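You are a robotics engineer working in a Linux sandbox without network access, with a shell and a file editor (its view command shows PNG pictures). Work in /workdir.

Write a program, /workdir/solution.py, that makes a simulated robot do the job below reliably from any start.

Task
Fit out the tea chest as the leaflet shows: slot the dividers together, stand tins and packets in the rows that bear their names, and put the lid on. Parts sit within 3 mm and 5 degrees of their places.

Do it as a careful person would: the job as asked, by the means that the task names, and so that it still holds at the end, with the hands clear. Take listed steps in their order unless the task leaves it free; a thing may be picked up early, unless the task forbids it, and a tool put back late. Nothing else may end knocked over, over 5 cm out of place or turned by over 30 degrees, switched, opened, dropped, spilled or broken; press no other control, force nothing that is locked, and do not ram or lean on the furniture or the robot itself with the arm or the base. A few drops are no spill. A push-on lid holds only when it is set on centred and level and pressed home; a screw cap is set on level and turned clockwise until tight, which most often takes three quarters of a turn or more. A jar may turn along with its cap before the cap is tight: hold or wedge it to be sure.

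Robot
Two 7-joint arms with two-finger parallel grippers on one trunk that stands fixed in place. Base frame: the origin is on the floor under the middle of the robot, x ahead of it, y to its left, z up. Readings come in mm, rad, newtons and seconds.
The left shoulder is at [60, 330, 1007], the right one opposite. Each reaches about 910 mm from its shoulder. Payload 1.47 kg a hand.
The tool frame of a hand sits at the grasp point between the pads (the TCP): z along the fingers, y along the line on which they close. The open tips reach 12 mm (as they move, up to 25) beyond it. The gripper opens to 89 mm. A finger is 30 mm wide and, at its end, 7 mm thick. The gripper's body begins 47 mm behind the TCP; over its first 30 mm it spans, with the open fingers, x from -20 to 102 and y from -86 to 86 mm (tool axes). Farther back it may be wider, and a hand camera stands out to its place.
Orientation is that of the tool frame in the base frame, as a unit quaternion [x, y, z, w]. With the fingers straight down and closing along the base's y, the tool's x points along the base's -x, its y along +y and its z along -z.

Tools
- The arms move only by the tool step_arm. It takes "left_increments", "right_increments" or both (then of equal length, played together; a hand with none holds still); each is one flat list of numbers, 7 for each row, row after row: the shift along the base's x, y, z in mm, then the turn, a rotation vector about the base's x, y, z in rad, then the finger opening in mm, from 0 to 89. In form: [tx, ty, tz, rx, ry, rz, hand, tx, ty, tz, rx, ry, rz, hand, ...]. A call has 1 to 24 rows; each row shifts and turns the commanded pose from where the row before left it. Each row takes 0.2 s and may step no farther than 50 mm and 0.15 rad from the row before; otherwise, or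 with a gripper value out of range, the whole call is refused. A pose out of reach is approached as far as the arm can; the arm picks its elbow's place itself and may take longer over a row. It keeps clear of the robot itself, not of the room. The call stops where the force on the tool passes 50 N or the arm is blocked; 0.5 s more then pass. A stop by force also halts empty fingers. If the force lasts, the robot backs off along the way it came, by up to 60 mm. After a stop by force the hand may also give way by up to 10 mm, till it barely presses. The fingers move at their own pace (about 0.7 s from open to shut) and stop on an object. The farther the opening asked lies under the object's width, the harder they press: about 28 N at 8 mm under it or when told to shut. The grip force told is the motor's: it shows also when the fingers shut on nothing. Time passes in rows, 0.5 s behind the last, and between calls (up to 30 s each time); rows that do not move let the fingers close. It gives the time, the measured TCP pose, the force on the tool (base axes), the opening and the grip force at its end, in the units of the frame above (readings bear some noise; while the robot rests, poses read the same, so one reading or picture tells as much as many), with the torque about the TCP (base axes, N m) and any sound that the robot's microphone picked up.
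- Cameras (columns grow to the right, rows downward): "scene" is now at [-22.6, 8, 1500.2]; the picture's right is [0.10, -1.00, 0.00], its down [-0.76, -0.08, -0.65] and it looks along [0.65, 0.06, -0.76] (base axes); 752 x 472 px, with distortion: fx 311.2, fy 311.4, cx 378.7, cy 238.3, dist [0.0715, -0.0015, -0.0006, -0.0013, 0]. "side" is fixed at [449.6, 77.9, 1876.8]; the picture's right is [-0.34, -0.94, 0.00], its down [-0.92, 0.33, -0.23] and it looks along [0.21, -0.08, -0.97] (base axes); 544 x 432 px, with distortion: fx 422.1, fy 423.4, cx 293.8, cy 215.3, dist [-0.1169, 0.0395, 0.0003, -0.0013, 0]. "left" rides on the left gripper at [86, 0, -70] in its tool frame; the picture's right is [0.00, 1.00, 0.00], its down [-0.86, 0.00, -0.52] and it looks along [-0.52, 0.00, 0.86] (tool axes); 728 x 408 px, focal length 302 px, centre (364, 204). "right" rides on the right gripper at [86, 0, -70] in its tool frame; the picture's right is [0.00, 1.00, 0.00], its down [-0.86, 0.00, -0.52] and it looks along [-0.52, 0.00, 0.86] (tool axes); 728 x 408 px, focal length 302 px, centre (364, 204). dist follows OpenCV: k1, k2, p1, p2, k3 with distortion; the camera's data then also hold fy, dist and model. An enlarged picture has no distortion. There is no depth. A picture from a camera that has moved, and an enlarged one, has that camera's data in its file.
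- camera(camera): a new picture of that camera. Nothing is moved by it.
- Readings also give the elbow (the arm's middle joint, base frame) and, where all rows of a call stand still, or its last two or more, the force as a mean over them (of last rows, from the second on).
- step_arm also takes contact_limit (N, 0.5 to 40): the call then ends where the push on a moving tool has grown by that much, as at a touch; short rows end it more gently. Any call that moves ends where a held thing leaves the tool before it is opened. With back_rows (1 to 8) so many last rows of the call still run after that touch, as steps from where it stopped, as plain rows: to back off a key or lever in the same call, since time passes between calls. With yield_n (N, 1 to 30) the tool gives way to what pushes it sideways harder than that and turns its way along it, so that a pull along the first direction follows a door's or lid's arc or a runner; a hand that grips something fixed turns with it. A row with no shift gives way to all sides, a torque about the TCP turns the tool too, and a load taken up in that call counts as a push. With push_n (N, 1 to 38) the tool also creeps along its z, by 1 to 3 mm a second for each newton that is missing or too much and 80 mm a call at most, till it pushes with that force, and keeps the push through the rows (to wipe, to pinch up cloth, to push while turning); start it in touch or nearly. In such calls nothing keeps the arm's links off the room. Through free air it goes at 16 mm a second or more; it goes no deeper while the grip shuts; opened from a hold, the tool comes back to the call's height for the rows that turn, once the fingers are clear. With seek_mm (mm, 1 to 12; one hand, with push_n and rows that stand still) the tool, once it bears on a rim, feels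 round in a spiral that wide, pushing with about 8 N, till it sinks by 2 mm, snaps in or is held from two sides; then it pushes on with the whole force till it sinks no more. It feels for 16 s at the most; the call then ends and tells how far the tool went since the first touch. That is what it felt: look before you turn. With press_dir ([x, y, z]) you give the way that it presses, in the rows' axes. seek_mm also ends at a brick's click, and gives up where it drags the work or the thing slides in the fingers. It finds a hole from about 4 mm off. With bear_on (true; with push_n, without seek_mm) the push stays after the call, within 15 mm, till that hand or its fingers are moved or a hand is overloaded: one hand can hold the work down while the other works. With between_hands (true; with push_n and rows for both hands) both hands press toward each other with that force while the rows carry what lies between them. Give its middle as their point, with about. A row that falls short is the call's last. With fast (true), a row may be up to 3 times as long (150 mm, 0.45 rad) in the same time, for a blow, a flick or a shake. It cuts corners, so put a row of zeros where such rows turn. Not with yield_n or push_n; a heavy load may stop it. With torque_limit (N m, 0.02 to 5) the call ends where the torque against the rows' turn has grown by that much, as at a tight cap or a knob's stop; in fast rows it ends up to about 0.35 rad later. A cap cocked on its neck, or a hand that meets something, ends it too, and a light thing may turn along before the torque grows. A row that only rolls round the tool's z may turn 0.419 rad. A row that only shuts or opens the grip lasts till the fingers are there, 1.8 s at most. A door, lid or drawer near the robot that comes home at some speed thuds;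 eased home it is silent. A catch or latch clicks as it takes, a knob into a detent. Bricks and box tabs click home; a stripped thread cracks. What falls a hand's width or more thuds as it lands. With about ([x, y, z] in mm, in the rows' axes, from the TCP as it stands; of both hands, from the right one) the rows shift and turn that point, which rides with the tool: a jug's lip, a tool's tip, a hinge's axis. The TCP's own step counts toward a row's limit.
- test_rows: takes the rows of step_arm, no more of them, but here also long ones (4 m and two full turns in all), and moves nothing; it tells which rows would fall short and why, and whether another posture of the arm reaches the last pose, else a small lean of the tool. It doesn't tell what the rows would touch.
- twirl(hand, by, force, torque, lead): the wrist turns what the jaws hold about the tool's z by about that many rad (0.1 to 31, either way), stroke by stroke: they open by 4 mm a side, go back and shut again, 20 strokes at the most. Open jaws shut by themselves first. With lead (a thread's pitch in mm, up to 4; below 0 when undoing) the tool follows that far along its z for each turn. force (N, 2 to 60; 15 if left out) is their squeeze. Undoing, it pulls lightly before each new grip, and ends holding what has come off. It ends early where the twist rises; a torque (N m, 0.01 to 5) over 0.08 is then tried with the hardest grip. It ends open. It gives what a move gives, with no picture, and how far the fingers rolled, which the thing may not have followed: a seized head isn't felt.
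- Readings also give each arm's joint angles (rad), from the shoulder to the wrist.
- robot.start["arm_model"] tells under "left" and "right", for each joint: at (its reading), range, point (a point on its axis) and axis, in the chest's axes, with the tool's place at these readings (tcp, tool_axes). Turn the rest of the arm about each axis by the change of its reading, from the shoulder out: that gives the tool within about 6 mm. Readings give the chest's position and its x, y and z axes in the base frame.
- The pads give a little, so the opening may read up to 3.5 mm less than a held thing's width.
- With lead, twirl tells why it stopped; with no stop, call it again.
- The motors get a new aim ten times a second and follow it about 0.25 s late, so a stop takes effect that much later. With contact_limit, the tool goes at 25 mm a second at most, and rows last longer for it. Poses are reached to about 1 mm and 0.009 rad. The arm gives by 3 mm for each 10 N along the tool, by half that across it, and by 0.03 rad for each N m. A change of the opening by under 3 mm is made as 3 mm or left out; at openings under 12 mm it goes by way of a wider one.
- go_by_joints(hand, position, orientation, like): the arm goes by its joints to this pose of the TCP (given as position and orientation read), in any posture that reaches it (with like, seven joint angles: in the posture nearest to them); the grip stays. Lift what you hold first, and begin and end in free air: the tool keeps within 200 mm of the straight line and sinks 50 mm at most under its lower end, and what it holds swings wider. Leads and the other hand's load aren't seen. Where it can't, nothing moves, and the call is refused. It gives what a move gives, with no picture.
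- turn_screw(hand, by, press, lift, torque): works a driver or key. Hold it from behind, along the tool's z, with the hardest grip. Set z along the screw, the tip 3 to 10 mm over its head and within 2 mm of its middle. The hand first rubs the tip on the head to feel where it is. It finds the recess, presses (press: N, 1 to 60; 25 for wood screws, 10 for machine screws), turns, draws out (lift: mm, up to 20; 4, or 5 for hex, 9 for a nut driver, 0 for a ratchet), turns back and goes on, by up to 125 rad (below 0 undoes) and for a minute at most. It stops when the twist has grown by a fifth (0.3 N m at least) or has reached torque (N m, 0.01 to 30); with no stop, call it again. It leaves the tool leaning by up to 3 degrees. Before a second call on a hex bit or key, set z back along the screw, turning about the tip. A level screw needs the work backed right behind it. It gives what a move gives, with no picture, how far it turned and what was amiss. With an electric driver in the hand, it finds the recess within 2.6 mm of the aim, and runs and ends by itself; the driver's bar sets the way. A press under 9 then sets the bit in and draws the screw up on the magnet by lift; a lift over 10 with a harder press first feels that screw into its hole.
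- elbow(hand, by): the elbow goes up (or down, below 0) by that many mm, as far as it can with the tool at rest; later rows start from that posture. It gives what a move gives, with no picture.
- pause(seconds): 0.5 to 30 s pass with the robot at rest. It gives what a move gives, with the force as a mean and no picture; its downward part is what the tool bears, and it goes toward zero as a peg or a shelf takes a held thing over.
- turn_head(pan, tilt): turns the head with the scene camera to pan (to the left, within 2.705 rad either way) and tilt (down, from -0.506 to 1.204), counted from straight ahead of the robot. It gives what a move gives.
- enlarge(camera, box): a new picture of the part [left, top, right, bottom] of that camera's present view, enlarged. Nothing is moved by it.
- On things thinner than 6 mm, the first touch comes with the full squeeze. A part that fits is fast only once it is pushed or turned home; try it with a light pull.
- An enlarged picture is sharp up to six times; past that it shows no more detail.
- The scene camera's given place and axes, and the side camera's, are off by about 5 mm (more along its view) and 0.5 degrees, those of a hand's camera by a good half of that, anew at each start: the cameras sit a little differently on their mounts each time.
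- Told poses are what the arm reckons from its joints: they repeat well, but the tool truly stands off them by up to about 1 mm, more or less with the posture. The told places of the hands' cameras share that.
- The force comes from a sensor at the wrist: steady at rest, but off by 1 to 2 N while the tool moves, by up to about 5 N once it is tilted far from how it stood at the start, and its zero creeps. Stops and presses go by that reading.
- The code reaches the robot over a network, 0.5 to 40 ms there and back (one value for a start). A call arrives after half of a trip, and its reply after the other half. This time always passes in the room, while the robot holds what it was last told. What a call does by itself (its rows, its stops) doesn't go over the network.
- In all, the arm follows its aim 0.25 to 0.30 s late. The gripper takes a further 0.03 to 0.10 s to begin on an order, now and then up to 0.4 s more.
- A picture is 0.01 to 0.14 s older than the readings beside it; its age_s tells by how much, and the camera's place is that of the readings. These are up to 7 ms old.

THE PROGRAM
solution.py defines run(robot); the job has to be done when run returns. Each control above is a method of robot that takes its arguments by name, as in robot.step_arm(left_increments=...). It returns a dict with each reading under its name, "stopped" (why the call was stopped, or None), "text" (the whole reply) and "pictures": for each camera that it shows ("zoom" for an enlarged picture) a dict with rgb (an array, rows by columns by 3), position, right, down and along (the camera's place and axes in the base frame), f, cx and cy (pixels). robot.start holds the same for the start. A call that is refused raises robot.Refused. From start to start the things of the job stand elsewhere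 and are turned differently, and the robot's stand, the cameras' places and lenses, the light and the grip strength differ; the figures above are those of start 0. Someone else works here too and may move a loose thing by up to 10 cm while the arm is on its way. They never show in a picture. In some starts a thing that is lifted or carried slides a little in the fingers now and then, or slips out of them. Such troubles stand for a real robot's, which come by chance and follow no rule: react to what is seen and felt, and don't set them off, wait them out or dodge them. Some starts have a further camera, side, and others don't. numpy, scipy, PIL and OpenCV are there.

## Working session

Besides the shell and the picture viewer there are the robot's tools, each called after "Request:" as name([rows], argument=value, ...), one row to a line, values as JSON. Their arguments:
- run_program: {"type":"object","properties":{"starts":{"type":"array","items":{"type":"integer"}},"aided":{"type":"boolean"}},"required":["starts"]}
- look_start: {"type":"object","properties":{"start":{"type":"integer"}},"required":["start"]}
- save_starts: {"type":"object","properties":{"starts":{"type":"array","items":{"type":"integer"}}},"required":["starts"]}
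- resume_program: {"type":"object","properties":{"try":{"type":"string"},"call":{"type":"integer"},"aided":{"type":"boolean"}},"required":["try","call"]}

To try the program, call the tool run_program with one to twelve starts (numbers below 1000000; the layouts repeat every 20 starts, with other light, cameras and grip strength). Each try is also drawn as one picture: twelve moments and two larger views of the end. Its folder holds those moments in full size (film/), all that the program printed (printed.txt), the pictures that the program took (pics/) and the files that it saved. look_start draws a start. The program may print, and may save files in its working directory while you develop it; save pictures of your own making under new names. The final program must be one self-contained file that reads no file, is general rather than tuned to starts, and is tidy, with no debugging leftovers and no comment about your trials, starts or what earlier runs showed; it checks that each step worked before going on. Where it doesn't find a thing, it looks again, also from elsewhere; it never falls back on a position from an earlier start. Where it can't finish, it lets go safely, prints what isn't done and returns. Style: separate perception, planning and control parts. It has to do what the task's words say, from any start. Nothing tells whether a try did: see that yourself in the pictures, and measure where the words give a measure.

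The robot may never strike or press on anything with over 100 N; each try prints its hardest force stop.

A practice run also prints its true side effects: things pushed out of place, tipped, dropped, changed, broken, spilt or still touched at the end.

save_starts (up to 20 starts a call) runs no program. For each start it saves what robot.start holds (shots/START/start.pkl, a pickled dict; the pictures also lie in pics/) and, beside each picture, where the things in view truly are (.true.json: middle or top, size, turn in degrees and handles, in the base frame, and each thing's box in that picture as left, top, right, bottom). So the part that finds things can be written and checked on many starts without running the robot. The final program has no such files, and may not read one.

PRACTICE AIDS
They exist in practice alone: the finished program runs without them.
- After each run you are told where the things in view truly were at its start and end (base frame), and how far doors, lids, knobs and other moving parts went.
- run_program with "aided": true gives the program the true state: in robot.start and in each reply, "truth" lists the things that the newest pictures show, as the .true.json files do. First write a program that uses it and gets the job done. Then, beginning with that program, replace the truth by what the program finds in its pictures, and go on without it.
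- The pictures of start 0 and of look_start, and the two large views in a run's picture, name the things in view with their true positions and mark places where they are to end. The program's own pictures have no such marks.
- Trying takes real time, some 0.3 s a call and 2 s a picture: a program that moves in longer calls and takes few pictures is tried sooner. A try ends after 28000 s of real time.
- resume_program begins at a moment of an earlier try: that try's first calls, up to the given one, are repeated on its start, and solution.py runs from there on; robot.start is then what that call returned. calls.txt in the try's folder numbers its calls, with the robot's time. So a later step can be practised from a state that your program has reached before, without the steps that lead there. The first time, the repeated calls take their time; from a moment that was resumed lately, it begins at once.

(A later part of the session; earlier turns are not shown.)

```bash
cd /workdir; cat src/65_lookout.py src/70_skills.py src/80_job.py
```

```text
# ======================================================================================
# Looking: which pictures to take, to keep the world up to date
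# ======================================================================================

class Lookout:
    def __init__(self, rig):
        self.rig, self.world = rig, None

    def find_chest(self):
        for pan, tilt in ((0.0, 0.8), (0.4, 0.8), (-0.4, 0.8), (0.0, 1.1), (0.0, 0.5)):
            self.rig.turn_head(pan, tilt)
            size = self.rig.head.size
            for share in (0.25, 0.15):
                chest = find_chest(self.rig.enlarge("scene", size * (0.5 - share), size * (0.5 + share), size))
                if chest:
                    return chest
        raise Trouble("the chest was not found")

    def feel_table(self, arm):
        """The height of the table, from a light touch on the floor of the chest."""
        chest, start = self.world.chest.pose, arm.pose
        arm.aim = 0.0
        arm.move(tool_at(chest.p + (FLOOR + 22) * Z, tool_axes(0), 0))
        if arm.touch_down(42):
            self.world.table = arm.pose((0, 0, fingertip(arm.opening)))[2] - FLOOR
        arm.move(start)

    def begin(self):
        """Find the chest, and bring all cameras to agree on where it is."""
        for _ in range(3):
            self.world = World(self.find_chest())
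            chest = self.world.chest
            views = [self.rig.zoom("scene", chest.corners)]
            for side, sign in SIDES.items():
                arm = self.rig.arms[side]
                arm.move(Pose(chest.pose.p + (-30, 10 * sign, 172), tool_axes(0, 15)))
                views.append(self.rig.view(side))
                if side == "left":
                    self.feel_table(arm)
                arm.move(Pose(chest.pose.p + (-50, 75 * sign, 155), tool_axes(-83 * sign, 25)))
                views.append(self.rig.view(side))
                arm.move(arm.home)
            if len({id(view.mount) for view in self.world.calibrate(views)}) == len(self.rig.mounts):
                self.world.read_rows(views[0])
                return
        raise Trouble("the cameras do not agree on the chest")

    def tiles(self, middles):
        """Scene views of patches of the table, given by their middles from the chest's."""
        patch = np.array(list(itertools.product((-130, 180), (-165, 165), (0, 50))))
        return [self.rig.zoom("scene", self.world.chest.pose.p + (*middle, 0) + patch) for middle in middles]

    def survey(self):
        """Check every known part against new pictures, and look for those that are missing."""
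        world = self.world
        views = self.tiles([(0, 0), (0, 300), (0, -300)])
        if not world.track_chest(views):
            world.chest.pose = self.find_chest().pose
            views = self.tiles([(0, 0), (0, 300), (0, -300)])
            world.track_chest(views)
        for thing in [t for t in world.things if t.shape in KIT]:
            if world.shows(views, thing) > 0.2 and world.track(views, world.resting_guess(thing, 2, 1)) < SEEN:
                world.things.remove(thing)
        for shape in KIT:
            world.find_standing(views, shape)

    def look_at(self, arm, thing):
        """Make sure of a resting thing with the hand's camera."""
        world, views = self.world, [self.rig.view(arm.side)]
        inside = world.in_chest(thing) and world.track_chest(views)
        turning = 3 if thing.shape in GOODS else 0.7
        if world.track(views, world.resting_guess(thing, 2, turning), inside) < SEEN:
            raise Trouble(f"the {thing.shape.name} is not where it was")

    def views_of_work(self, arm, thing, helper=None):
        """The thing and the chest from the hand, and for large things from afar as well."""
        world, views = self.world, [self.rig.view(arm.side)]
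        if not world.track_chest(views):
            raise Trouble("the chest is not where it was")
        for camera in [] if thing.shape in GOODS else ["scene", helper.side] if helper else ["scene"]:
            view = self.rig.zoom(camera, np.concatenate([thing.corners, world.chest.corners]))
            if world.register(view, 2.5):
                view.slack.sigma = Slack(1.2, 0.08).sigma
                views.append(view)
        return views

    def measure_load(self, arm, helper=None):
        """Measure how the held thing sits in the fingers, and where the chest is from it."""
        thing, tool = arm.load, arm.pose
        views = self.views_of_work(arm, thing, helper)
        askew = 1.5 if thing.shape is LID else 0.7
        for scale in (1, 3):
            guess = Guess(thing, scale * np.array([2, 0.4, 2]), scale * np.array([askew, 3, askew]),
                          tool.R, tool((0, 0, 18)))
            if self.world.track(views, guess, anchored=True) >= SEEN:
                arm.take(thing, tool.inverse() @ thing.pose)
                return
        raise Trouble(f"the {thing.shape.name} is not seen in the hand")

    def check_placed(self, arm, thing, helper=None):
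        views = self.views_of_work(arm, thing, helper)
        if self.world.track(views, self.world.resting_guess(thing, 1.5, 1.5), anchored=True) < SEEN:
            raise Trouble(f"the {thing.shape.name} is not where it was let go")

# ======================================================================================
# Skills: taking, carrying and placing
# ======================================================================================

class Hands:
    def __init__(self, rig, lookout):
        self.rig, self.lookout, self.world = rig, lookout, lookout.world

    def travel(self, arm, end):
        """Go up, across and down to a pose, clear of all things."""
        points, margin, pace = hand_points(round(max(arm.aim, arm.opening))), 14, 45
        if arm.load:
            points = np.concatenate([points, arm.in_hand(arm.load.shape.points[:500])])
            margin, pace = 9 + 6 * (arm.load.shape is LONG), 25
        things = self.world.besides(arm.load)
        arm.move(*way_over(arm.side, arm.pose, end, points, things, self.world.table, margin), pace=pace)

    def park(self, arm):
        if length(arm.pose.p - arm.home.p) > 5:
            lifted = arm.pose + max(0, self.world.table + 130 - arm.pose.p[2]) * Z
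            arm.move(lifted, arm.home)

    def post_helper(self, arm):
        """Set the other hand where its camera sees the chest from the side."""
        helper = next(other for other in self.rig.arms.values() if other is not arm)
        sign = SIDES[helper.side]
        post = Pose(self.world.chest.pose.p + (-30, 290 * sign, 190), tool_axes(90 * sign, -20))
        if length(helper.pose.p - post.p) > 15:
            helper.aim = 88.0
            self.travel(helper, post)
        return helper

    def approach(self, plan):
        """Hover over a thing and look at it. Tells whether the plan still fits."""
        arm, planned = self.rig.arms[plan.side], plan.tool
        arm.aim = float(plan.opening)
        self.travel(arm, hover_over(plan.thing, planned, plan.opening))
        self.lookout.look_at(arm, plan.thing)
        return length(plan.tool.p - planned.p) < 3 and length(planned.turn_to(plan.tool)) < 5 * DEG

    def take(self, plan):
        arm, thing, tool = self.rig.arms[plan.side], plan.thing, plan.tool
        width = grip_width(thing.shape)
        hover = hover_over(thing, tool, plan.opening)
        arm.settle(hover, 1)
        if arm.move(tool, pace=5, touch=7):
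            raise Trouble(f"the fingers met something at the {thing.shape.name}")
        arm.settle(tool, 1)
        arm.tare()
        arm.grip(width - 14)
        if not width - 3.5 < arm.opening < width + 6:
            arm.grip(plan.opening)
            raise Trouble(f"the fingers missed the {thing.shape.name}")
        arm.take(thing, (arm.pose.inverse() @ tool) @ plan.grasp.holding.inverse())
        if thing.shape in DIVIDERS:
            self.draw_out(arm)

    def draw_out(self, arm):
        """Draw a divider out of its holders, giving way to them."""
        start = arm.pose.p[2]
        for _ in range(16):
            self.feel(arm, (1.5 if arm.force[2] < -1.5 else 4) * Z)
            if arm.pose.p[2] - start > 13:
                return
            if arm.force[2] < -14:
                break
        arm.nudge(-arm.lead)
        self.leave(arm, 20)
        raise Trouble("the divider is stuck")

    def stand(self, arm, place, goal):
        """Stand a tin or packet in its cell."""
        thing = arm.load
        self.travel(arm, arm.tool_for(goal) + 38 * Z)
        self.lookout.measure_load(arm)
        seat = place.nearest_goal(self.world.chest, goal)
        target = arm.tool_for(seat)
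        arm.move(target + 34 * Z, target + 5 * Z, pace=12)
        arm.settle(target + 5 * Z, 2)
        arm.move(target + -1 * Z, pace=2, touch=5)
        self.leave(arm, grip_width(thing.shape) + 7)
        thing.pose = seat
        self.lookout.check_placed(arm, thing)

    def leave(self, arm, opening):
        thing = arm.load
        arm.let_go(opening)
        arm.move(hover_over(thing, arm.pose, round(opening)) + 4 * Z, pace=12)

    @staticmethod
    def feel(arm, shift=(0, 0, 0), turning=(0, 0, 0), lean=(0, 0, 0)):
        """A small step that also gives way sideways, till the tool leans with the given force."""
        give = np.clip(0.35 * (arm.force + lean) * (1, 1, 0), -1.2, 1.2)
        arm.nudge(shift + give, turning, rows=1 + int(length(shift) / 2))

    def enter(self, arm, seat):
        """Get both ends of a divider inside the walls: dip one, lay it to its wall, then level."""
        half_length, _, half_height = arm.load.shape.half
        out = seat.x * (np.sign(arm.pose.x @ seat.x) or 1)
        corner = seat.p + half_length * out - half_height * Z
        tilt, dip = 9.5 / (2 * half_length) * np.cross(Z, out), 5.0
        entry = arm.tool_for(seat.turned(tilt, corner) + ((RIM - FLOOR - dip) * Z - 1.6 * out))
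        arm.move(entry + (dip + 5) * Z, pace=8)
        arm.settle(entry + (dip + 5) * Z)
        arm.tare()
        for _ in range(3):
            arm.nudge(-(dip + 5) / 3 * Z, rows=2)
            if arm.force[2] > 2:
                return False
        lean = 2.0 * out
        for _ in range(10):
            if arm.force @ out < -1.2:
                break
            self.feel(arm, lean=lean)
        touch = corner + (RIM - FLOOR) * Z
        for _ in range(4):
            self.feel(arm, arm.pose.turned(-tilt / 4, touch).p - arm.pose.p, -tilt / 4, lean)
            for _ in range(3):
                if arm.force @ out < -0.8 and arm.force[2] < 2:
                    break
                self.feel(arm, lean=1.5 * lean)
        arm.nudge(0.5 * (arm.force @ out) * out - 0.5 * out)
        return True

    def push_home(self, arm, seat):
        """Lower a divider to its seat, working it to and fro where its slots catch."""
        sweeps = itertools.chain(*([side * 3.5 * seat.x] * 4 for side in (-1, 1, -1, 1)))
        for _ in range(45):
            height, push = arm.load.pose.p[2] - seat.p[2], arm.force[2]
            if height < 5 and push > 8:
                return True
            if height < 5 or push < 3.5:
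                self.feel(arm, -np.clip(3 - 0.4 * push, 1.2, 3) * Z)
                continue
            lean = next(sweeps, None)
            if lean is None:
                return False
            self.feel(arm, 0.3 * (push - 4.5) * Z, lean=lean * -np.sign(arm.pose.x @ seat.x))
        return False

    def slot_in(self, arm, place, goal):
        """Slot a divider into the chest."""
        thing, helper = arm.load, self.post_helper(arm)
        self.travel(arm, arm.tool_for(goal) + 46 * Z)
        for _ in range(4):
            self.lookout.measure_load(arm, helper)
            seat = place.nearest_goal(self.world.chest, goal)
            if self.enter(arm, seat) and self.push_home(arm, seat):
                self.leave(arm, 20)
                thing.pose = seat
                self.lookout.check_placed(arm, thing, helper)
                return
            arm.move(arm.pose + (seat.p[2] + 46 - thing.pose.p[2]) * Z, pace=6)
        raise Trouble(f"the {thing.shape.name} does not go in")

    def cover(self, arm, place, goal):
        """Put the lid on and press it home."""
        thing = arm.load
        self.travel(arm, arm.tool_for(goal) + 56 * Z)
        self.lookout.measure_load(arm)
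        for _ in range(4):
            arm.move(*(arm.tool_for(place.nearest_goal(self.world.chest, goal)) + height * Z
                       for height in (max(thing.pose.p[2] - goal.p[2], 28), 28)), pace=8)
            self.lookout.measure_load(arm)
            seat = place.nearest_goal(self.world.chest, goal)
            arm.settle(arm.tool_for(seat) + 25 * Z)
            arm.tare()
            for _ in range(20):
                self.feel(arm, -(3 if arm.force[2] < 3 else 1.5) * Z)
                if arm.force[2] > 12:
                    break
            if thing.pose.p[2] - seat.p[2] < 2.5:
                self.leave(arm, 54)
                thing.pose = seat
                self.lookout.check_placed(arm, thing)
                return
            arm.move(arm.pose + (seat.p[2] + 32 - thing.pose.p[2]) * Z, pace=6)
            self.lookout.measure_load(arm)
        raise Trouble("the lid does not go on")

    def put_down(self, arm, origin):
        """Get rid of a held thing safely: back where it was, or a divider right where it is."""
        shape = arm.load.shape
        if shape not in DIVIDERS:
            self.travel(arm, arm.tool_for(origin) + 20 * Z)
        arm.touch_down(arm.load.corners[:, 2].min() - self.world.table + 8)
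        self.leave(arm, grip_width(shape) + 10)

# ======================================================================================
# The job
# ======================================================================================

GOOD_ENOUGH = 0.72              # the share of the allowed error up to which a part is left be


class Job:
    def __init__(self, robot):
        self.rig = Rig(robot)
        self.lookout = Lookout(self.rig)
        self.world = self.hands = self.origin = None
        self.places = []

    def occupant(self, place):
        return next((thing for thing in self.world.of_kind(place.shape)
                     if place.misfit(self.world.chest, thing) < GOOD_ENOUGH), None)

    def open_places(self):
        return [place for place in self.places if not self.occupant(place)]

    def begin(self):
        for arm in self.rig.arms.values():
            arm.unfold()
        self.lookout.begin()
        self.world, self.hands = self.lookout.world, Hands(self.rig, self.lookout)
        self.places = leaflet(self.world.rows)
        self.lookout.survey()
        self.world.add_holders()
        self.read_words()

    def read_words(self):
        pass

    def step_back(self):
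        """Empty the hands, take them out of the way and look at everything."""
        for arm in self.rig.arms.values():
            if arm.load:
                self.hands.put_down(arm, self.origin)
            self.hands.park(arm)
        self.lookout.survey()

    def choose(self, place):
        """The best transfer of a loose thing to a place."""
        chest = self.world.chest
        placed = [self.occupant(other) for other in self.places]
        loose = [thing for thing in self.world.of_kind(place.shape) if thing not in placed]
        plans = [plan_transfer(self.world, thing, place.goals(chest)) for thing in loose]
        plans = [plan for plan in plans if plan]
        if not plans:
            raise Trouble(f"no {place.shape.name} is at hand")
        return min(plans, key=lambda plan: plan.cost + length(plan.thing.pose.p - plan.goal.p) / 30)

    def fill(self, place):
        for _ in range(3):
            plan = self.choose(place)
            for arm in self.rig.arms.values():
                if arm.side != plan.side and place.shape not in DIVIDERS:
                    self.hands.park(arm)
            if self.hands.approach(plan):
                break
        self.origin = plan.thing.pose
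        self.hands.take(plan)
        skill = (self.hands.stand if place.shape in GOODS else
                 self.hands.slot_in if place.shape in DIVIDERS else self.hands.cover)
        skill(self.rig.arms[plan.side], place, plan.goal)

    def work(self):
        self.begin()
        looked, troubles = True, 0
        for _ in range(60):
            to_do = self.open_places()
            try:
                if not looked and (not to_do or to_do[0].shape is LID):
                    self.step_back()
                    looked = True
                elif to_do:
                    looked = False
                    self.fill(to_do[0])
                else:
                    return
            except Trouble as trouble:
                print(f"Looking again: {trouble}.")
                troubles += 1
                self.step_back()
                looked = True
                if troubles > 5:
                    return


def run(robot):
    job = Job(robot)
    try:
        job.work()
    except Trouble as trouble:
        print(f"Stopped: {trouble}.")
    left = [place.shape.name for place in job.open_places()] if job.places else ["everything"]
    print("Not done: " + ", ".join(left) + "." if left else "The tea chest is fitted out.")
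```

```bash
cd /workdir; cat dev/shim.py dev/t1.py dev/logs.py dev/replay.py dev/ed.py nt mk; ls runs runs/009_start100 | head -60
```

```text
# ---- development shim: records every call and reply ----
import pickle as _pk, time as _tm, traceback as _tb
np.set_printoptions(precision=1, suppress=True, linewidth=220)
_out = None; _rec = None; _job = None
def _P(*a):
    if _out: print(f'[{len(_rec.log) - 1}]', *a, file=_out, flush=True)
class _Rec:
    def __init__(s, robot):
        s._r = robot; s.start = robot.start; s.Refused = robot.Refused; s.log = [('start', {}, {k: v for k, v in robot.start.items() if k != 'pictures'})]; s.truth = robot.start.get('truth'); s.t = 0
    def __getattr__(s, name):
        f = getattr(s._r, name)
        def call(**kw):
            try: r = f(**kw)
            except s.Refused as e:
                s.log.append((name, kw, 'REFUSED ' + str(e))); _P('REFUSED', name, e); raise
            s.truth = r.get('truth', s.truth); s.t = r.get('time_s', s.t)
            q = dict(r)
            if q.get('pictures'):
                q['pictures'] = {k: dict(v, rgb=None) for k, v in q['pictures'].items()}
                if _job and _job.lookout.world:
                    w = _job.lookout.world
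                    q['state'] = dict(things=[(t.shape.name, t.pose.p.copy(), t.pose.R.copy(), t.held) for t in w.things], mounts={k: m.value.copy() for k, m in _job.rig.mounts.items()}, table=w.table)
            s.log.append((name, kw, q)); return r
        return call
def _truth(thing):
    c = [t for t in _rec.truth or [] if t['name'] == thing.shape.name]
    if not c: return ''
    t = min(c, key=lambda t: length(t['centre'] - thing.pose.p))
    return f"| true-est {t['centre'] - thing.pose.p} yaw {t['yaw']} tilt {t['tilt']}" if length(t['centre'] - thing.pose.p) < 60 else '| no truth near'
def _pp(p):
    return f'{p.p} yaw {heading(p.x) / DEG:.1f} up {np.arcsin(p.z[:2]) / DEG}' + ('' if p.z[2] > .7 else f' Z {p.z[2]:.2f}')
def _wrap(cls, name, before=None, after=None):
    if not hasattr(cls, name): return
    raw = cls.__dict__[name]; static = isinstance(raw, staticmethod); f = raw.__func__ if static else raw
    def g(*a, **k):
        if before: before(*a, **k)
        try: r = f(*a, **k)
        except Trouble as e:
            if not getattr(e, 'told', 0): e.told = 1; _P('TROUBLE', e)
            raise
        if after: after(r, *a, **k)
        return r
    setattr(cls, name, staticmethod(g) if static else g)
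_wrap(World, 'track', after=lambda r, w, views, guess, *a, **k: _P(f'  track {guess.thing.shape.name[:6]} n{len(views)} {r:.2f} {_pp(guess.thing.pose)} d {guess.value[:3]} {guess.value[3:] / DEG}', _truth(guess.thing)))
_wrap(World, 'calibrate', after=lambda r, w, views: _P('calibrate', len(r), _pp(w.chest.pose), [(v.mount.value[:3], v.mount.value[3:] * 1e3) for v in views[::2]]))
_wrap(Arm, 'send', after=lambda r, arm, steps, *a, **k: _P(f'    {arm.side[0]} t{_rec.t:.0f} n{len(steps)} {np.sum(steps, 0)[:3]} -> {arm.pose.p} F {arm.force} op {arm.opening}', 'TOUCH' * bool(r), (f'load {_pp(arm.load.pose)} {_truth(arm.load)}') if arm.load else ''))
_wrap(Job, 'fill', before=lambda j, place, *a: _P('FILL', place.shape.name, place.local.p, f'cpu {_tm.process_time():.0f}'), after=lambda r, j, place, *a: _P('FILLED misfit', [round(place.misfit(j.world.chest, t), 2) for t in j.world.of_kind(place.shape)]))
for _n in ('enter', 'push_home', 'approach', 'take', 'put_down'):
    _wrap(Hands, _n, after=lambda r, *a, _n=_n, **k: _P(_n, r))
_wrap(Lookout, 'survey', before=lambda *a, **k: _P('SURVEY'), after=lambda r, l, *a, **k: _P('SURVEYED missing', [s.name for s in l.world.missing()], f'cpu {_tm.process_time():.0f}'))
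def _setjob(r, j, robot):
    global _job; _job = j
_wrap(Job, '__init__', after=_setjob)
_run = run
def run(robot):
    global _out, _rec
    _rec = _Rec(robot); _out = open('notes.txt', 'w')
    try: _run(_rec)
    except BaseException: print(_tb.format_exc()[-1500:])
    finally:
        _pk.dump(_rec.log, open('log.pkl', 'wb')); print('calls', len(_rec.log), 'pics', sum(l[0] in ('camera', 'enlarge') for l in _rec.log), 'cpu', round(_tm.process_time()), 'sim', _rec.t)
import sys,time; sys.path.insert(0,'/workdir/dev')
from logs import *
import glob
exec(''.join(open(f).read() for f in sorted(glob.glob('/workdir/src/*.py'))))
np.set_printoptions(precision=2,suppress=True,linewidth=170)
def tool(st,h): return Pose(st[h+'_position'],Rotation.from_quat(st[h+'_orientation']).as_matrix())
def mkview(s,mounts):
    i,c,p,st=s
    return View(p,mounts[c],sum((arm_solids(h,tool(st,h),st[h+'_opening'],np.array(st[h+'_elbow'])) for h in SIDES),[]))
def overlay(v,things,allthings=None,scale=1,robot=False):
    im=cv2.resize(v.rgb,None,fx=scale,fy=scale,interpolation=cv2.INTER_CUBIC)
    if robot:
        m=np.isfinite(v.depth_map([]))[:v.size[1],:v.size[0]]; m=cv2.resize(m.astype(np.uint8),None,fx=scale,fy=scale)>0; im[m]=im[m]//2+np.uint8([0,0,100])
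    for t in things:
        r=edge_residuals(v,t,allthings or things,1.0)
        if r is None: continue
        for u,w in zip(v.project(r[0]),r[3]): cv2.circle(im,tuple(((u*scale-.5)*16).astype(int)),12,(0,255,0) if w>0 else (255,0,255),-1,cv2.LINE_AA,4)
    return im
def pp(p): return f'{p.p} r {turn_of(p.R)/DEG}'
SHAPES={s.name:s for s in (CHEST,HOLDER,*KIT)}
def restore(state):
    mounts={'scene':Slack(6,.6),'left':Slack(3,.35),'right':Slack(3,.35)}
    for k in mounts: mounts[k].value=state['mounts'][k]
    things=[]
    for n,p,R,h in state['things']:
        things.append(Thing(SHAPES[n],Pose(p,R))); things[-1].held=h
    W=World(things[0]); W.things=things; W.table=state.get('table',W.table); W.rows=GOODS
    return W,mounts
import pickle,cv2,numpy as np,glob
def folder(run): return glob.glob(f'/workdir/runs/{run}*')[0]
def load(run): return pickle.load(open(folder(run)+'/log.pkl','rb'))
class Shots:
    """call index -> (call index, camera, picture, readings)"""
    def __init__(s,run):
        s.log=load(run); s.at={}; st={}
        files=sorted((f for f in glob.glob(folder(run)+'/pics/*.png') if '/000_' not in f),key=lambda f:int(f.split('/')[-1].split('_')[0]))
        for i,(n,kw,r) in enumerate(s.log):
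            if isinstance(r,str): continue
            st.update({k:v for k,v in r.items() if k!='pictures'})
            if n in('camera','enlarge'):
                p=r['pictures']; k=len(s.at); s.at[i]=(kw['camera'],p.get('zoom') or p[kw['camera']],dict(st),files[k] if k<len(files) else None)
    def __getitem__(s,i):
        c,p,st,f=s.at[i]; return i,c,dict(p,rgb=cv2.imread(f)[:,:,::-1].copy()),st
def sheet(ims,cols,name='v/a.png',w=None):
    h0,w0=ims[0].shape[:2]
    if w: h0,w0=int(h0*w/w0),w
    ims=[cv2.resize(i,(w0,h0),interpolation=cv2.INTER_AREA) for i in ims]
    while len(ims)%cols: ims.append(ims[0]*0)
    cv2.imwrite('/workdir/'+name,np.vstack([np.hstack(ims[i:i+cols]) for i in range(0,len(ims),cols)])[:,:,::-1])
import sys; sys.path.insert(0,'/workdir/dev')
from logs import *
class Stop(BaseException): pass
def replay(run,upto,current=False):
    """run the try's own program on its recorded replies; returns (namespace, job) when call upto+1 is asked"""
    S=Shots(run); ns={}; src=open('/workdir/solution.py' if current else folder(run)+'/solution.py').read(); exec(src if current else src.split('# ---- development shim')[0],ns)
    class R:
        start=S.log[0][2]; i=0
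        class Refused(Exception): pass
        def __getattr__(s,name):
            def call(**kw):
                s.i+=1
                if s.i>upto: raise Stop
                n,k,r=S.log[s.i]; assert n==name,(s.i,n,name)
                if s.i in S.at: r=dict(r,pictures={list(r['pictures'])[0]:S[s.i][2]})
                return r
            return call
    r=R()
    if current: r=ns['_rec']=ns['_Rec'](r); ns['_out']=sys.stdout
    job=ns['Job'](r)
    try: job.work()
    except Stop: pass
    return ns,job,S
if __name__=='__main__': replay(sys.argv[1],int(sys.argv[2]),True)
def sub(path, old, new, count=1):
    p='/workdir/src/'+path; import glob; p=glob.glob(p+'*')[0]; s=open(p).read()
    assert s.count(old)>=1, ('missing', old[:70]); assert count!=1 or s.count(old)==1, ('many', old[:70])
    open(p,'w').write(s.replace(old,new))
def cut(path, start, end, new):
    import glob; p=glob.glob('/workdir/src/'+path+'*')[0]; s=open(p).read()
    a=s.index(start); b=s.index(end,a) if end else len(s); open(p,'w').write(s[:a]+new+s[b:])
#!/bin/bash
# nt run from to : notes between call numbers
awk -v a=$2 -v b=$3 '{n=$1; gsub(/[\[\]]/,"",n); if(n+0>=a && n+0<=b) print}' /workdir/runs/$1*/notes.txt | sed 's/load //; s/true-est//; s/  */ /g; s/\[ /[/g' | cut -c1-200
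#!/bin/bash
cd /workdir; if [ "$1" = final ]; then cat src/*.py > solution.py; else cat src/*.py dev/shim.py > solution.py; fi; python3 -c "import solution" && wc -l solution.py
runs:
002_start0
003_start0
004_start0
005_start1
005_start2
005_start3
005_start4
006_start21
007_start100
008_start100
008_start101
009_start100
009_start101

runs/009_start100:
calls.txt
film
film.png
log.pkl
notes.txt
pics
printed.txt
solution.py
```

```bash
cd /workdir; grep -E "FILL|TROUBLE|SURVEY" runs/009_start100/notes.txt | cut -c1-160; ./nt 009_start100 0 45 | grep -v "^\[[0-9]*\] [lr] t" | head -80
```

```text
[20] SURVEY
[23] SURVEYED missing [] cpu 16
[23] FILL long divider [-33.   0.  22.] cpu 16
[72] FILLED misfit [61.12, 0.22]
[72] FILL long divider [33.  0. 22.] cpu 18
[74] TROUBLE the long divider is not where it was
[76] SURVEY
[79] SURVEYED missing [] cpu 25
[79] FILL long divider [33.  0. 22.] cpu 25
[128] FILLED misfit [21.96, 0.18]
[128] FILL short divider [  0. -66.  22.] cpu 27
[174] FILLED misfit [0.21, 124.43, 124.43]
[174] FILL short divider [ 0.  0. 22.] cpu 30
[218] FILLED misfit [21.8, 102.59, 0.15]
[218] FILL short divider [ 0. 66. 22.] cpu 33
[220] TROUBLE the short divider is not where it was
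[222] SURVEY
[225] SURVEYED missing [] cpu 40
[225] FILL short divider [ 0. 66. 22.] cpu 40
[273] FILLED misfit [43.99, 21.87, 0.16]
[273] FILL milk tin [66. 99. 32.] cpu 42
[287] FILLED misfit [0.31, 151.23, 100.25]
[287] FILL milk tin [ 0. 99. 32.] cpu 43
[301] FILLED misfit [22.29, 150.36, 0.24]
[301] FILL milk tin [-66.  99.  32.] cpu 44
[315] FILLED misfit [44.29, 0.2, 21.91]
[315] FILL cocoa tin [66. 33. 34.] cpu 45
[329] FILLED misfit [112.62, 154.68, 0.51]
[329] FILL cocoa tin [ 0. 33. 34.] cpu 46
[341] FILLED misfit [0.28, 153.81, 21.73]
[341] FILL cocoa tin [-66.  33.  34.] cpu 47
[355] FILLED misfit [22.01, 0.22, 43.73]
[355] FILL tea packet [ 66. -33.  33.] cpu 48
[370] FILLED misfit [115.7, 0.34, 106.89]
[370] FILL tea packet [  0. -33.  33.] cpu 48
[382] FILLED misfit [0.31, 22.17, 111.23]
[382] FILL tea packet [-66. -33.  33.] cpu 49
[396] FILLED misfit [22.26, 44.17, 0.38]
[396] FILL sugar packet [ 66. -99.  33.] cpu 50
[411] FILLED misfit [118.59, 110.06, 0.32]
[411] FILL sugar packet [  0. -99.  33.] cpu 51
[425] FILLED misfit [0.35, 114.46, 21.77]
[425] FILL sugar packet [-66. -99.  33.] cpu 51
[439] FILLED misfit [22.29, 0.18, 43.77]
[440] SURVEY
[443] SURVEYED missing [] cpu 56
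[443] FILL short divider [ 0. 66. 22.] cpu 56
[443] TROUBLE no short divider is at hand
[443] SURVEY
[446] SURVEYED missing [] cpu 61
[446] FILL short divider [ 0.  0. 22.] cpu 61
[446] TROUBLE no short divider is at hand
[446] SURVEY
[449] SURVEYED missing [] cpu 69
[449] FILL short divider [ 0.  0. 22.] cpu 69
[449] TROUBLE no short divider is at hand
[449] SURVEY
[452] SURVEYED missing [] cpu 76
[452] FILL short divider [ 0.  0. 22.] cpu 76
[452] TROUBLE no short divider is at hand
[452] SURVEY
[455] SURVEYED missing [] cpu 83
[20] calibrate 5 [669.8 40. 728.4] yaw 0.2 up [-0. -0.] [(array([1. , -6.3, 0.7]), array([-0.3, 1.6, -1. ])), (array([0.1, 1.8, -2.7]), array([-0.8, 0.3, -3.8])), (array([1.7, -0.4, -6.5]), array([-4.
[20] SURVEY
[23] track chest n3 0.72 [669.7 40. 728.3] yaw 0.2 up [-0. -0.] d [-0. 0. -0.] [0. -0. -0.] 
[23] track lid n3 0.76 [768.8 352.3 728.4] yaw -179.8 up [-0. -0.] d [0. -0.1 -0. ] [0. -0. 0.1] 
[23] track lid n3 0.56 [396.4 108. 728.4] yaw -180.0 up [0. 0.] d [0.2 -0.3 -0. ] [-0. 0. 0.1] 
[23] track lid n3 0.60 [396.4 135.4 728.4] yaw -180.0 up [0. -0.] d [-0.4 0. -0. ] [0. 0. -0.4] 
[23] track lid n3 0.44 [969.7 55.6 728.4] yaw 179.4 up [0. 0.] d [-2.3 0.5 0. ] [0. 0. -0.1] 
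[23] track lid n3 0.60 [986.1 351.6 728.4] yaw -179.9 up [-0. -0.] d [-0.2 1.9 -0. ] [0. -0. 0.1] 
[23] track long d n3 0.73 [819.8 40.4 742.4] yaw 90.1 up [-0. -0.] d [-0.3 -0.1 0. ] [0. -0. -0.] | [-0.8 -0.4 -0.4] yaw -90.0 tilt 0
[23] track long d n3 0.66 [860. 40.6 742.4] yaw -89.9 up [-0. 0.] d [0.2 0.5 0. ] [-0. -0. 0.] | [-1. -0.6 -0.4] yaw -90.0 tilt 0
[23] track long d n3 0.25 [782.3 33.3 742.4] yaw 88.4 up [0. 0.] d [0.3 -2.5 0. ] [-0. 0. 0.8] | [36.7 6.7 -0.4] yaw -90.0 tilt 0
[23] track long d n3 0.45 [819.9 105.9 742.4] yaw 90.2 up [0. 0.] d [-0.2 0.6 -0. ] [0. -0. -0.1] | no truth near
[23] track long d n3 0.46 [819.7 -26.7 742.4] yaw -90.0 up [0. 0.] d [0.2 1.1 0. ] [-0. -0. 0.1] | no truth near
[23] track long d n3 0.73 [819.8 40.4 742.4] yaw 90.1 up [-0. -0.] d [-0.3 -15. 0. ] [0. -0. -0.] | [-0.8 -0.4 -0.4] yaw -90.0 tilt 0
[23] track long d n3 0.73 [819.8 40.4 742.4] yaw 90.1 up [-0. -0.] d [-0.4 17.9 0. ] [0. -0. -0.] | [-0.8 -0.4 -0.4] yaw -90.0 tilt 0
[23] track short n3 0.77 [594. 345. 742.4] yaw -89.7 up [-0. 0.] d [0.3 0. -0. ] [-0. -0. 0.2] | [0. 0. -0.4] yaw -90.0 tilt 0
[23] track short n3 0.72 [629.9 345. 742.4] yaw -89.9 up [-0. -0.] d [0.1 -0.4 -0. ] [0. -0. -0.] | [-35.9 0. -0.4] yaw -90.0 tilt 0
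[23] track short n3 0.67 [557.7 344.8 742.4] yaw -89.8 up [-0. -0.] d [0.1 -0.1 -0. ] [0. -0. 0.] | [0.3 0.2 -0.4] yaw -90.0 tilt 0
[23] track short n3 0.62 [660.2 -99.9 742.4] yaw 0.2 up [-0.3 -1.6] d [-0. -0.2 -0. ] [1.6 -0.3 -0.3] | no truth near
[23] track short n3 0.66 [677.5 -99.9 742.4] yaw 0.3 up [-0.4 -1.6] d [-0. -0.3 -0. ] [1.6 -0.5 -0.2] | no truth near
[23] track short n3 0.56 [694.7 -99.8 742.4] yaw 0.3 up [-0.3 -1.7] d [-0.1 -0.4 -0. ] [1.7 -0.3 -0.2] | no truth near
[23] track short n3 0.48 [569.6 81.3 742.4] yaw -90.1 up [0. 0.] d [-0.2 -0.1 0. ] [-0.8 1.4 0.2] | no truth near
[23] track short n3 0.72 [629.9 345. 742.4] yaw 90.1 up [-0. -0.] d [0.2 -20.4 -0. ] [0. -0. 0.1] | [-35.9 -0. -0.4] yaw -90.0 tilt 0
[23] track short n3 0.32 [674.8 167.8 742.4] yaw -0.1 up [0. 0.] d [-0.2 1.3 -0. ] [0.6 -0.8 0.2] | no truth near
[23] track milk t n3 0.85 [600.4 -160.3 752.4] yaw -0.0 up [-0. 0.] d [1.1 0.7 0. ] [-0. -0. -0.] | [-1.4 0.3 -0.4] yaw -90.0 tilt 0
[23] track milk t n3 0.73 [770.7 -159.9 752.4] yaw 0.0 up [0. 0.] d [0.3 -1.4 -0. ] [-0. 0. 0.] | [-1.7 -0.1 -0.4] yaw -90.0 tilt 0
[23] track milk t n3 0.78 [686.1 -312.3 752.4] yaw -0.0 up [-0. 0.] d [-3. 2.6 -0. ] [-0. -0. -0.] | [-2.1 0.3 -0.4] yaw -90.0 tilt 0
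[23] track milk t n3 0.18 [622.1 -168.2 752.4] yaw 0.0 up [0. 0.] d [-5.7 4.4 -0. ] [-0. -0. 0.] | [-23.1 8.2 -0.4] yaw -90.0 tilt 0
[23] track milk t n3 0.18 [747.3 -156.2 752.4] yaw 0.0 up [0. 0.] d [5.7 -0. 0. ] [-0. -0. 0.] | [21.7 -3.8 -0.4] yaw -90.0 tilt 0
[23] track milk t n3 0.18 [794.1 -166.4 752.4] yaw 0.0 up [0. 0.] d [-2.6 1.9 -0. ] [-0. -0. -0.] | [-25.1 6.4 -0.4] yaw -90.0 tilt 0
[23] track milk t n3 0.48 [668.3 -305.4 752.4] yaw 0.0 up [0. 0.] d [14.4 -4.6 0. ] [0. 0. -0.] | [15.7 -6.6 -0.4] yaw -90.0 tilt 0
[23] track milk t n3 0.26 [725. -327.8 752.4] yaw 0.0 up [0. 0.] d [0.9 -1.7 0. ] [-0. -0. -0.] | [-41. 15.8 -0.4] yaw -90.0 tilt 0
[23] track milk t n3 0.18 [572. -152.6 752.4] yaw 0.0 up [0. 0.] d [2.1 -1.7 0. ] [-0. 0. 0.] | [27. -7.4 -0.4] yaw -90.0 tilt 0
[23] track cocoa n3 0.83 [600.7 -236.5 754.4] yaw -0.0 up [-0. 0.] d [-0.9 1.5 0. ] [-0. -0. -0.] | [-1.7 0.5 -0.4] yaw -90.0 tilt 0
[23] track cocoa n3 0.79 [686.2 -388.4 754.4] yaw 0.0 up [0. 0.] d [-1.1 -2.4 -0. ] [-0. 0. 0.] | [-2.2 0.4 -0.4] yaw -90.0 tilt 0
[23] track cocoa n3 0.79 [771. -236. 754.4] yaw 0.0 up [0. 0.] d [2.7 -2.2 -0. ] [-0. 0. 0.] | [-2. 0. -0.4] yaw -90.0 tilt 0
[23] track cocoa n3 0.21 [745.3 -230.4 754.4] yaw 0.0 up [0. 0.] d [6.5 -0.1 0. ] [-0. 0. -0.] | [23.7 -5.6 -0.4] yaw -90.0 tilt 0
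[23] track cocoa n3 0.15 [666.6 -375.5 754.4] yaw 0.0 up [0. 0.] d [3. -3. 0.] [-0. -0. 0.] | [17.4 -12.5 -0.4] yaw -90.0 tilt 0
[23] track cocoa n3 0.26 [792. -242.8 754.4] yaw 0.0 up [0. 0.] d [-6.2 3.3 -0. ] [-0. 0. -0.] | [-23. 6.8 -0.4] yaw -90.0 tilt 0
[23] track cocoa n3 0.10 [577.2 -229.1 754.4] yaw 0.0 up [0. 0.] d [5.6 2. 0. ] [0. -0. 0.] | [21.8 -6.9 -0.4] yaw -90.0 tilt 0
[23] track cocoa n3 0.27 [639.8 -249.4 754.4] yaw 0.0 up [0. 0.] d [-4.9 1.4 -0. ] [0. -0. 0.] | [-40.8 13.4 -0.4] yaw -90.0 tilt 0
[23] track cocoa n3 0.15 [708.6 -396.7 754.4] yaw 0.0 up [0. 0.] d [-5.8 -1.4 -0. ] [-0. -0. 0.] | [-24.6 8.7 -0.4] yaw -90.0 tilt 0
[23] track tea pa n3 0.87 [600.4 -312.2 753.4] yaw 0.3 up [-0. 0.] d [-2. 3.5 0. ] [-0. -0. 0.3] | [-1.4 0.2 -0.4] yaw -90.0 tilt 0
[23] track tea pa n3 0.73 [685.1 -160. 753.4] yaw 0.2 up [-0. -0.] d [-2.9 0.4 0. ] [0. -0. 0.2] | [-1.1 -0. -0.4] yaw -90.0 tilt 0
[23] track tea pa n3 0.71 [770.5 -311.7 753.4] yaw 0.1 up [-0. -0.] d [1.1 -1.7 0. ] [0. -0. 0.1] | [-1.5 -0.3 -0.4] yaw -90.0 tilt 0
[23] track tea pa n3 0.25 [660.6 -157.5 753.4] yaw 72.0 up [0. 0.] d [4.3 -2.2 0. ] [0. 0. 3.5] | [23.4 -2.5 -0.4] yaw -90.0 tilt 0
[23] track tea pa n3 0.30 [709.4 -167.9 753.4] yaw 0.0 up [0. 0.] d [-1. 0.2 0. ] [-0. 0. -6.5] | [-25.4 7.9 -0.4] yaw -90.0 tilt 0
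[23] track tea pa n3 0.29 [746.4 -310.8 753.4] yaw 72.0 up [0. 0.] d [4.1 0.3 0. ] [-0. -0. -5.1] | [22.6 -1.2 -0.4] yaw -90.0 tilt 0
[23] track tea pa n3 0.31 [793.1 -314.7 753.4] yaw 72.0 up [0. 0.] d [-9.3 -2. -0. ] [0. -0. 18.4] | [-24.1 2.7 -0.4] yaw -90.0 tilt 0
[23] track tea pa n3 0.23 [621.3 -329.8 753.4] yaw 72.0 up [0. 0.] d [-3.3 6. -0. ] [-0. -0. 10.2] | [-22.3 17.8 -0.4] yaw -90.0 tilt 0
[23] track tea pa n3 0.18 [688.1 -186.1 753.4] yaw 0.0 up [0. 0.] d [-2.9 0.5 0. ] [-0. -0. -0.1] | [-4.1 26.1 -0.4] yaw -90.0 tilt 0
[23] track sugar n3 0.88 [600.6 -388.2 753.4] yaw 0.3 up [-0. -0.] d [-1.8 0.1 -0. ] [0. -0. 0.3] | [-1.6 0.2 -0.4] yaw -90.0 tilt 0
[23] track sugar n3 0.82 [685.3 -235.9 753.4] yaw 0.1 up [-0. -0.] d [-2.8 1.5 0. ] [0. -0. 0.1] | [-1.3 -0.1 -0.4] yaw -90.0 tilt 0
[23] track sugar n3 0.85 [770.8 -387.8 753.4] yaw 0.0 up [-0. -0.] d [1.4 -1.9 0. ] [0. -0. 0.] | [-1.8 -0.2 -0.4] yaw -90.0 tilt 0
[23] track sugar n3 0.25 [709.4 -246. 753.4] yaw 0.0 up [0. 0.] d [-0.9 -0.7 -0. ] [-0. 0. -7.7] | [-25.4 10. -0.4] yaw -90.0 tilt 0
[23] track sugar n3 0.21 [746.4 -390.9 753.4] yaw 72.0 up [0. 0.] d [1.6 1.7 0. ] [0. 0. -7.9] | [22.6 2.9 -0.4] yaw -90.0 tilt 0
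[23] track sugar n3 0.21 [660.6 -233. 753.4] yaw 72.0 up [0. 0.] d [5.7 -2.4 0. ] [0. -0. -2.7] | [23.4 -3. -0.4] yaw -90.0 tilt 0
[23] track sugar n3 0.14 [615. -406.4 753.4] yaw 54.0 up [0. 0.] d [-1.1 -0.9 -0. ] [-0. 0. 2.] | [-16. 18.4 -0.4] yaw -90.0 tilt 0
[23] track sugar n3 0.18 [793.2 -402.7 753.4] yaw 72.0 up [0. 0.] d [-5.5 -2.1 -0. ] [0. 0. -8.5] | [-24.2 14.7 -0.4] yaw -90.0 tilt 0
[23] track sugar n3 0.18 [769.5 -413. 753.4] yaw 72.0 up [0. 0.] d [-0.6 7.9 -0. ] [-0. 0. 8.7] | [-0.5 25. -0.4] yaw -90.0 tilt 0
[23] SURVEYED missing [] cpu 16
[23] FILL long divider [-33. 0. 22.] cpu 16
[25] track long d n1 0.78 [819.2 40.2 742.4] yaw 90.2 up [-0. -0.] d [-0.6 -0.2 0. ] [0. -0. 0.1] | [-0.2 -0.2 -0.4] yaw -90.0 tilt 0
[25] approach True
[35] take None
[38] track chest n1 0.85 [668.8 40.2 728.6] yaw 0.2 up [-0. 0.] d [-0.9 0.2 0.3] [-0. 0. 0.] 
[40] track long d n3 0.75 [636.4 41.7 794.8] yaw 90.5 up [-0.5 -4. ] d [-0.3 -0.4 0.5] [0.6 -4. -0. ] | [-0.4 -0.7 -0.8] yaw -90.0 tilt 4
```

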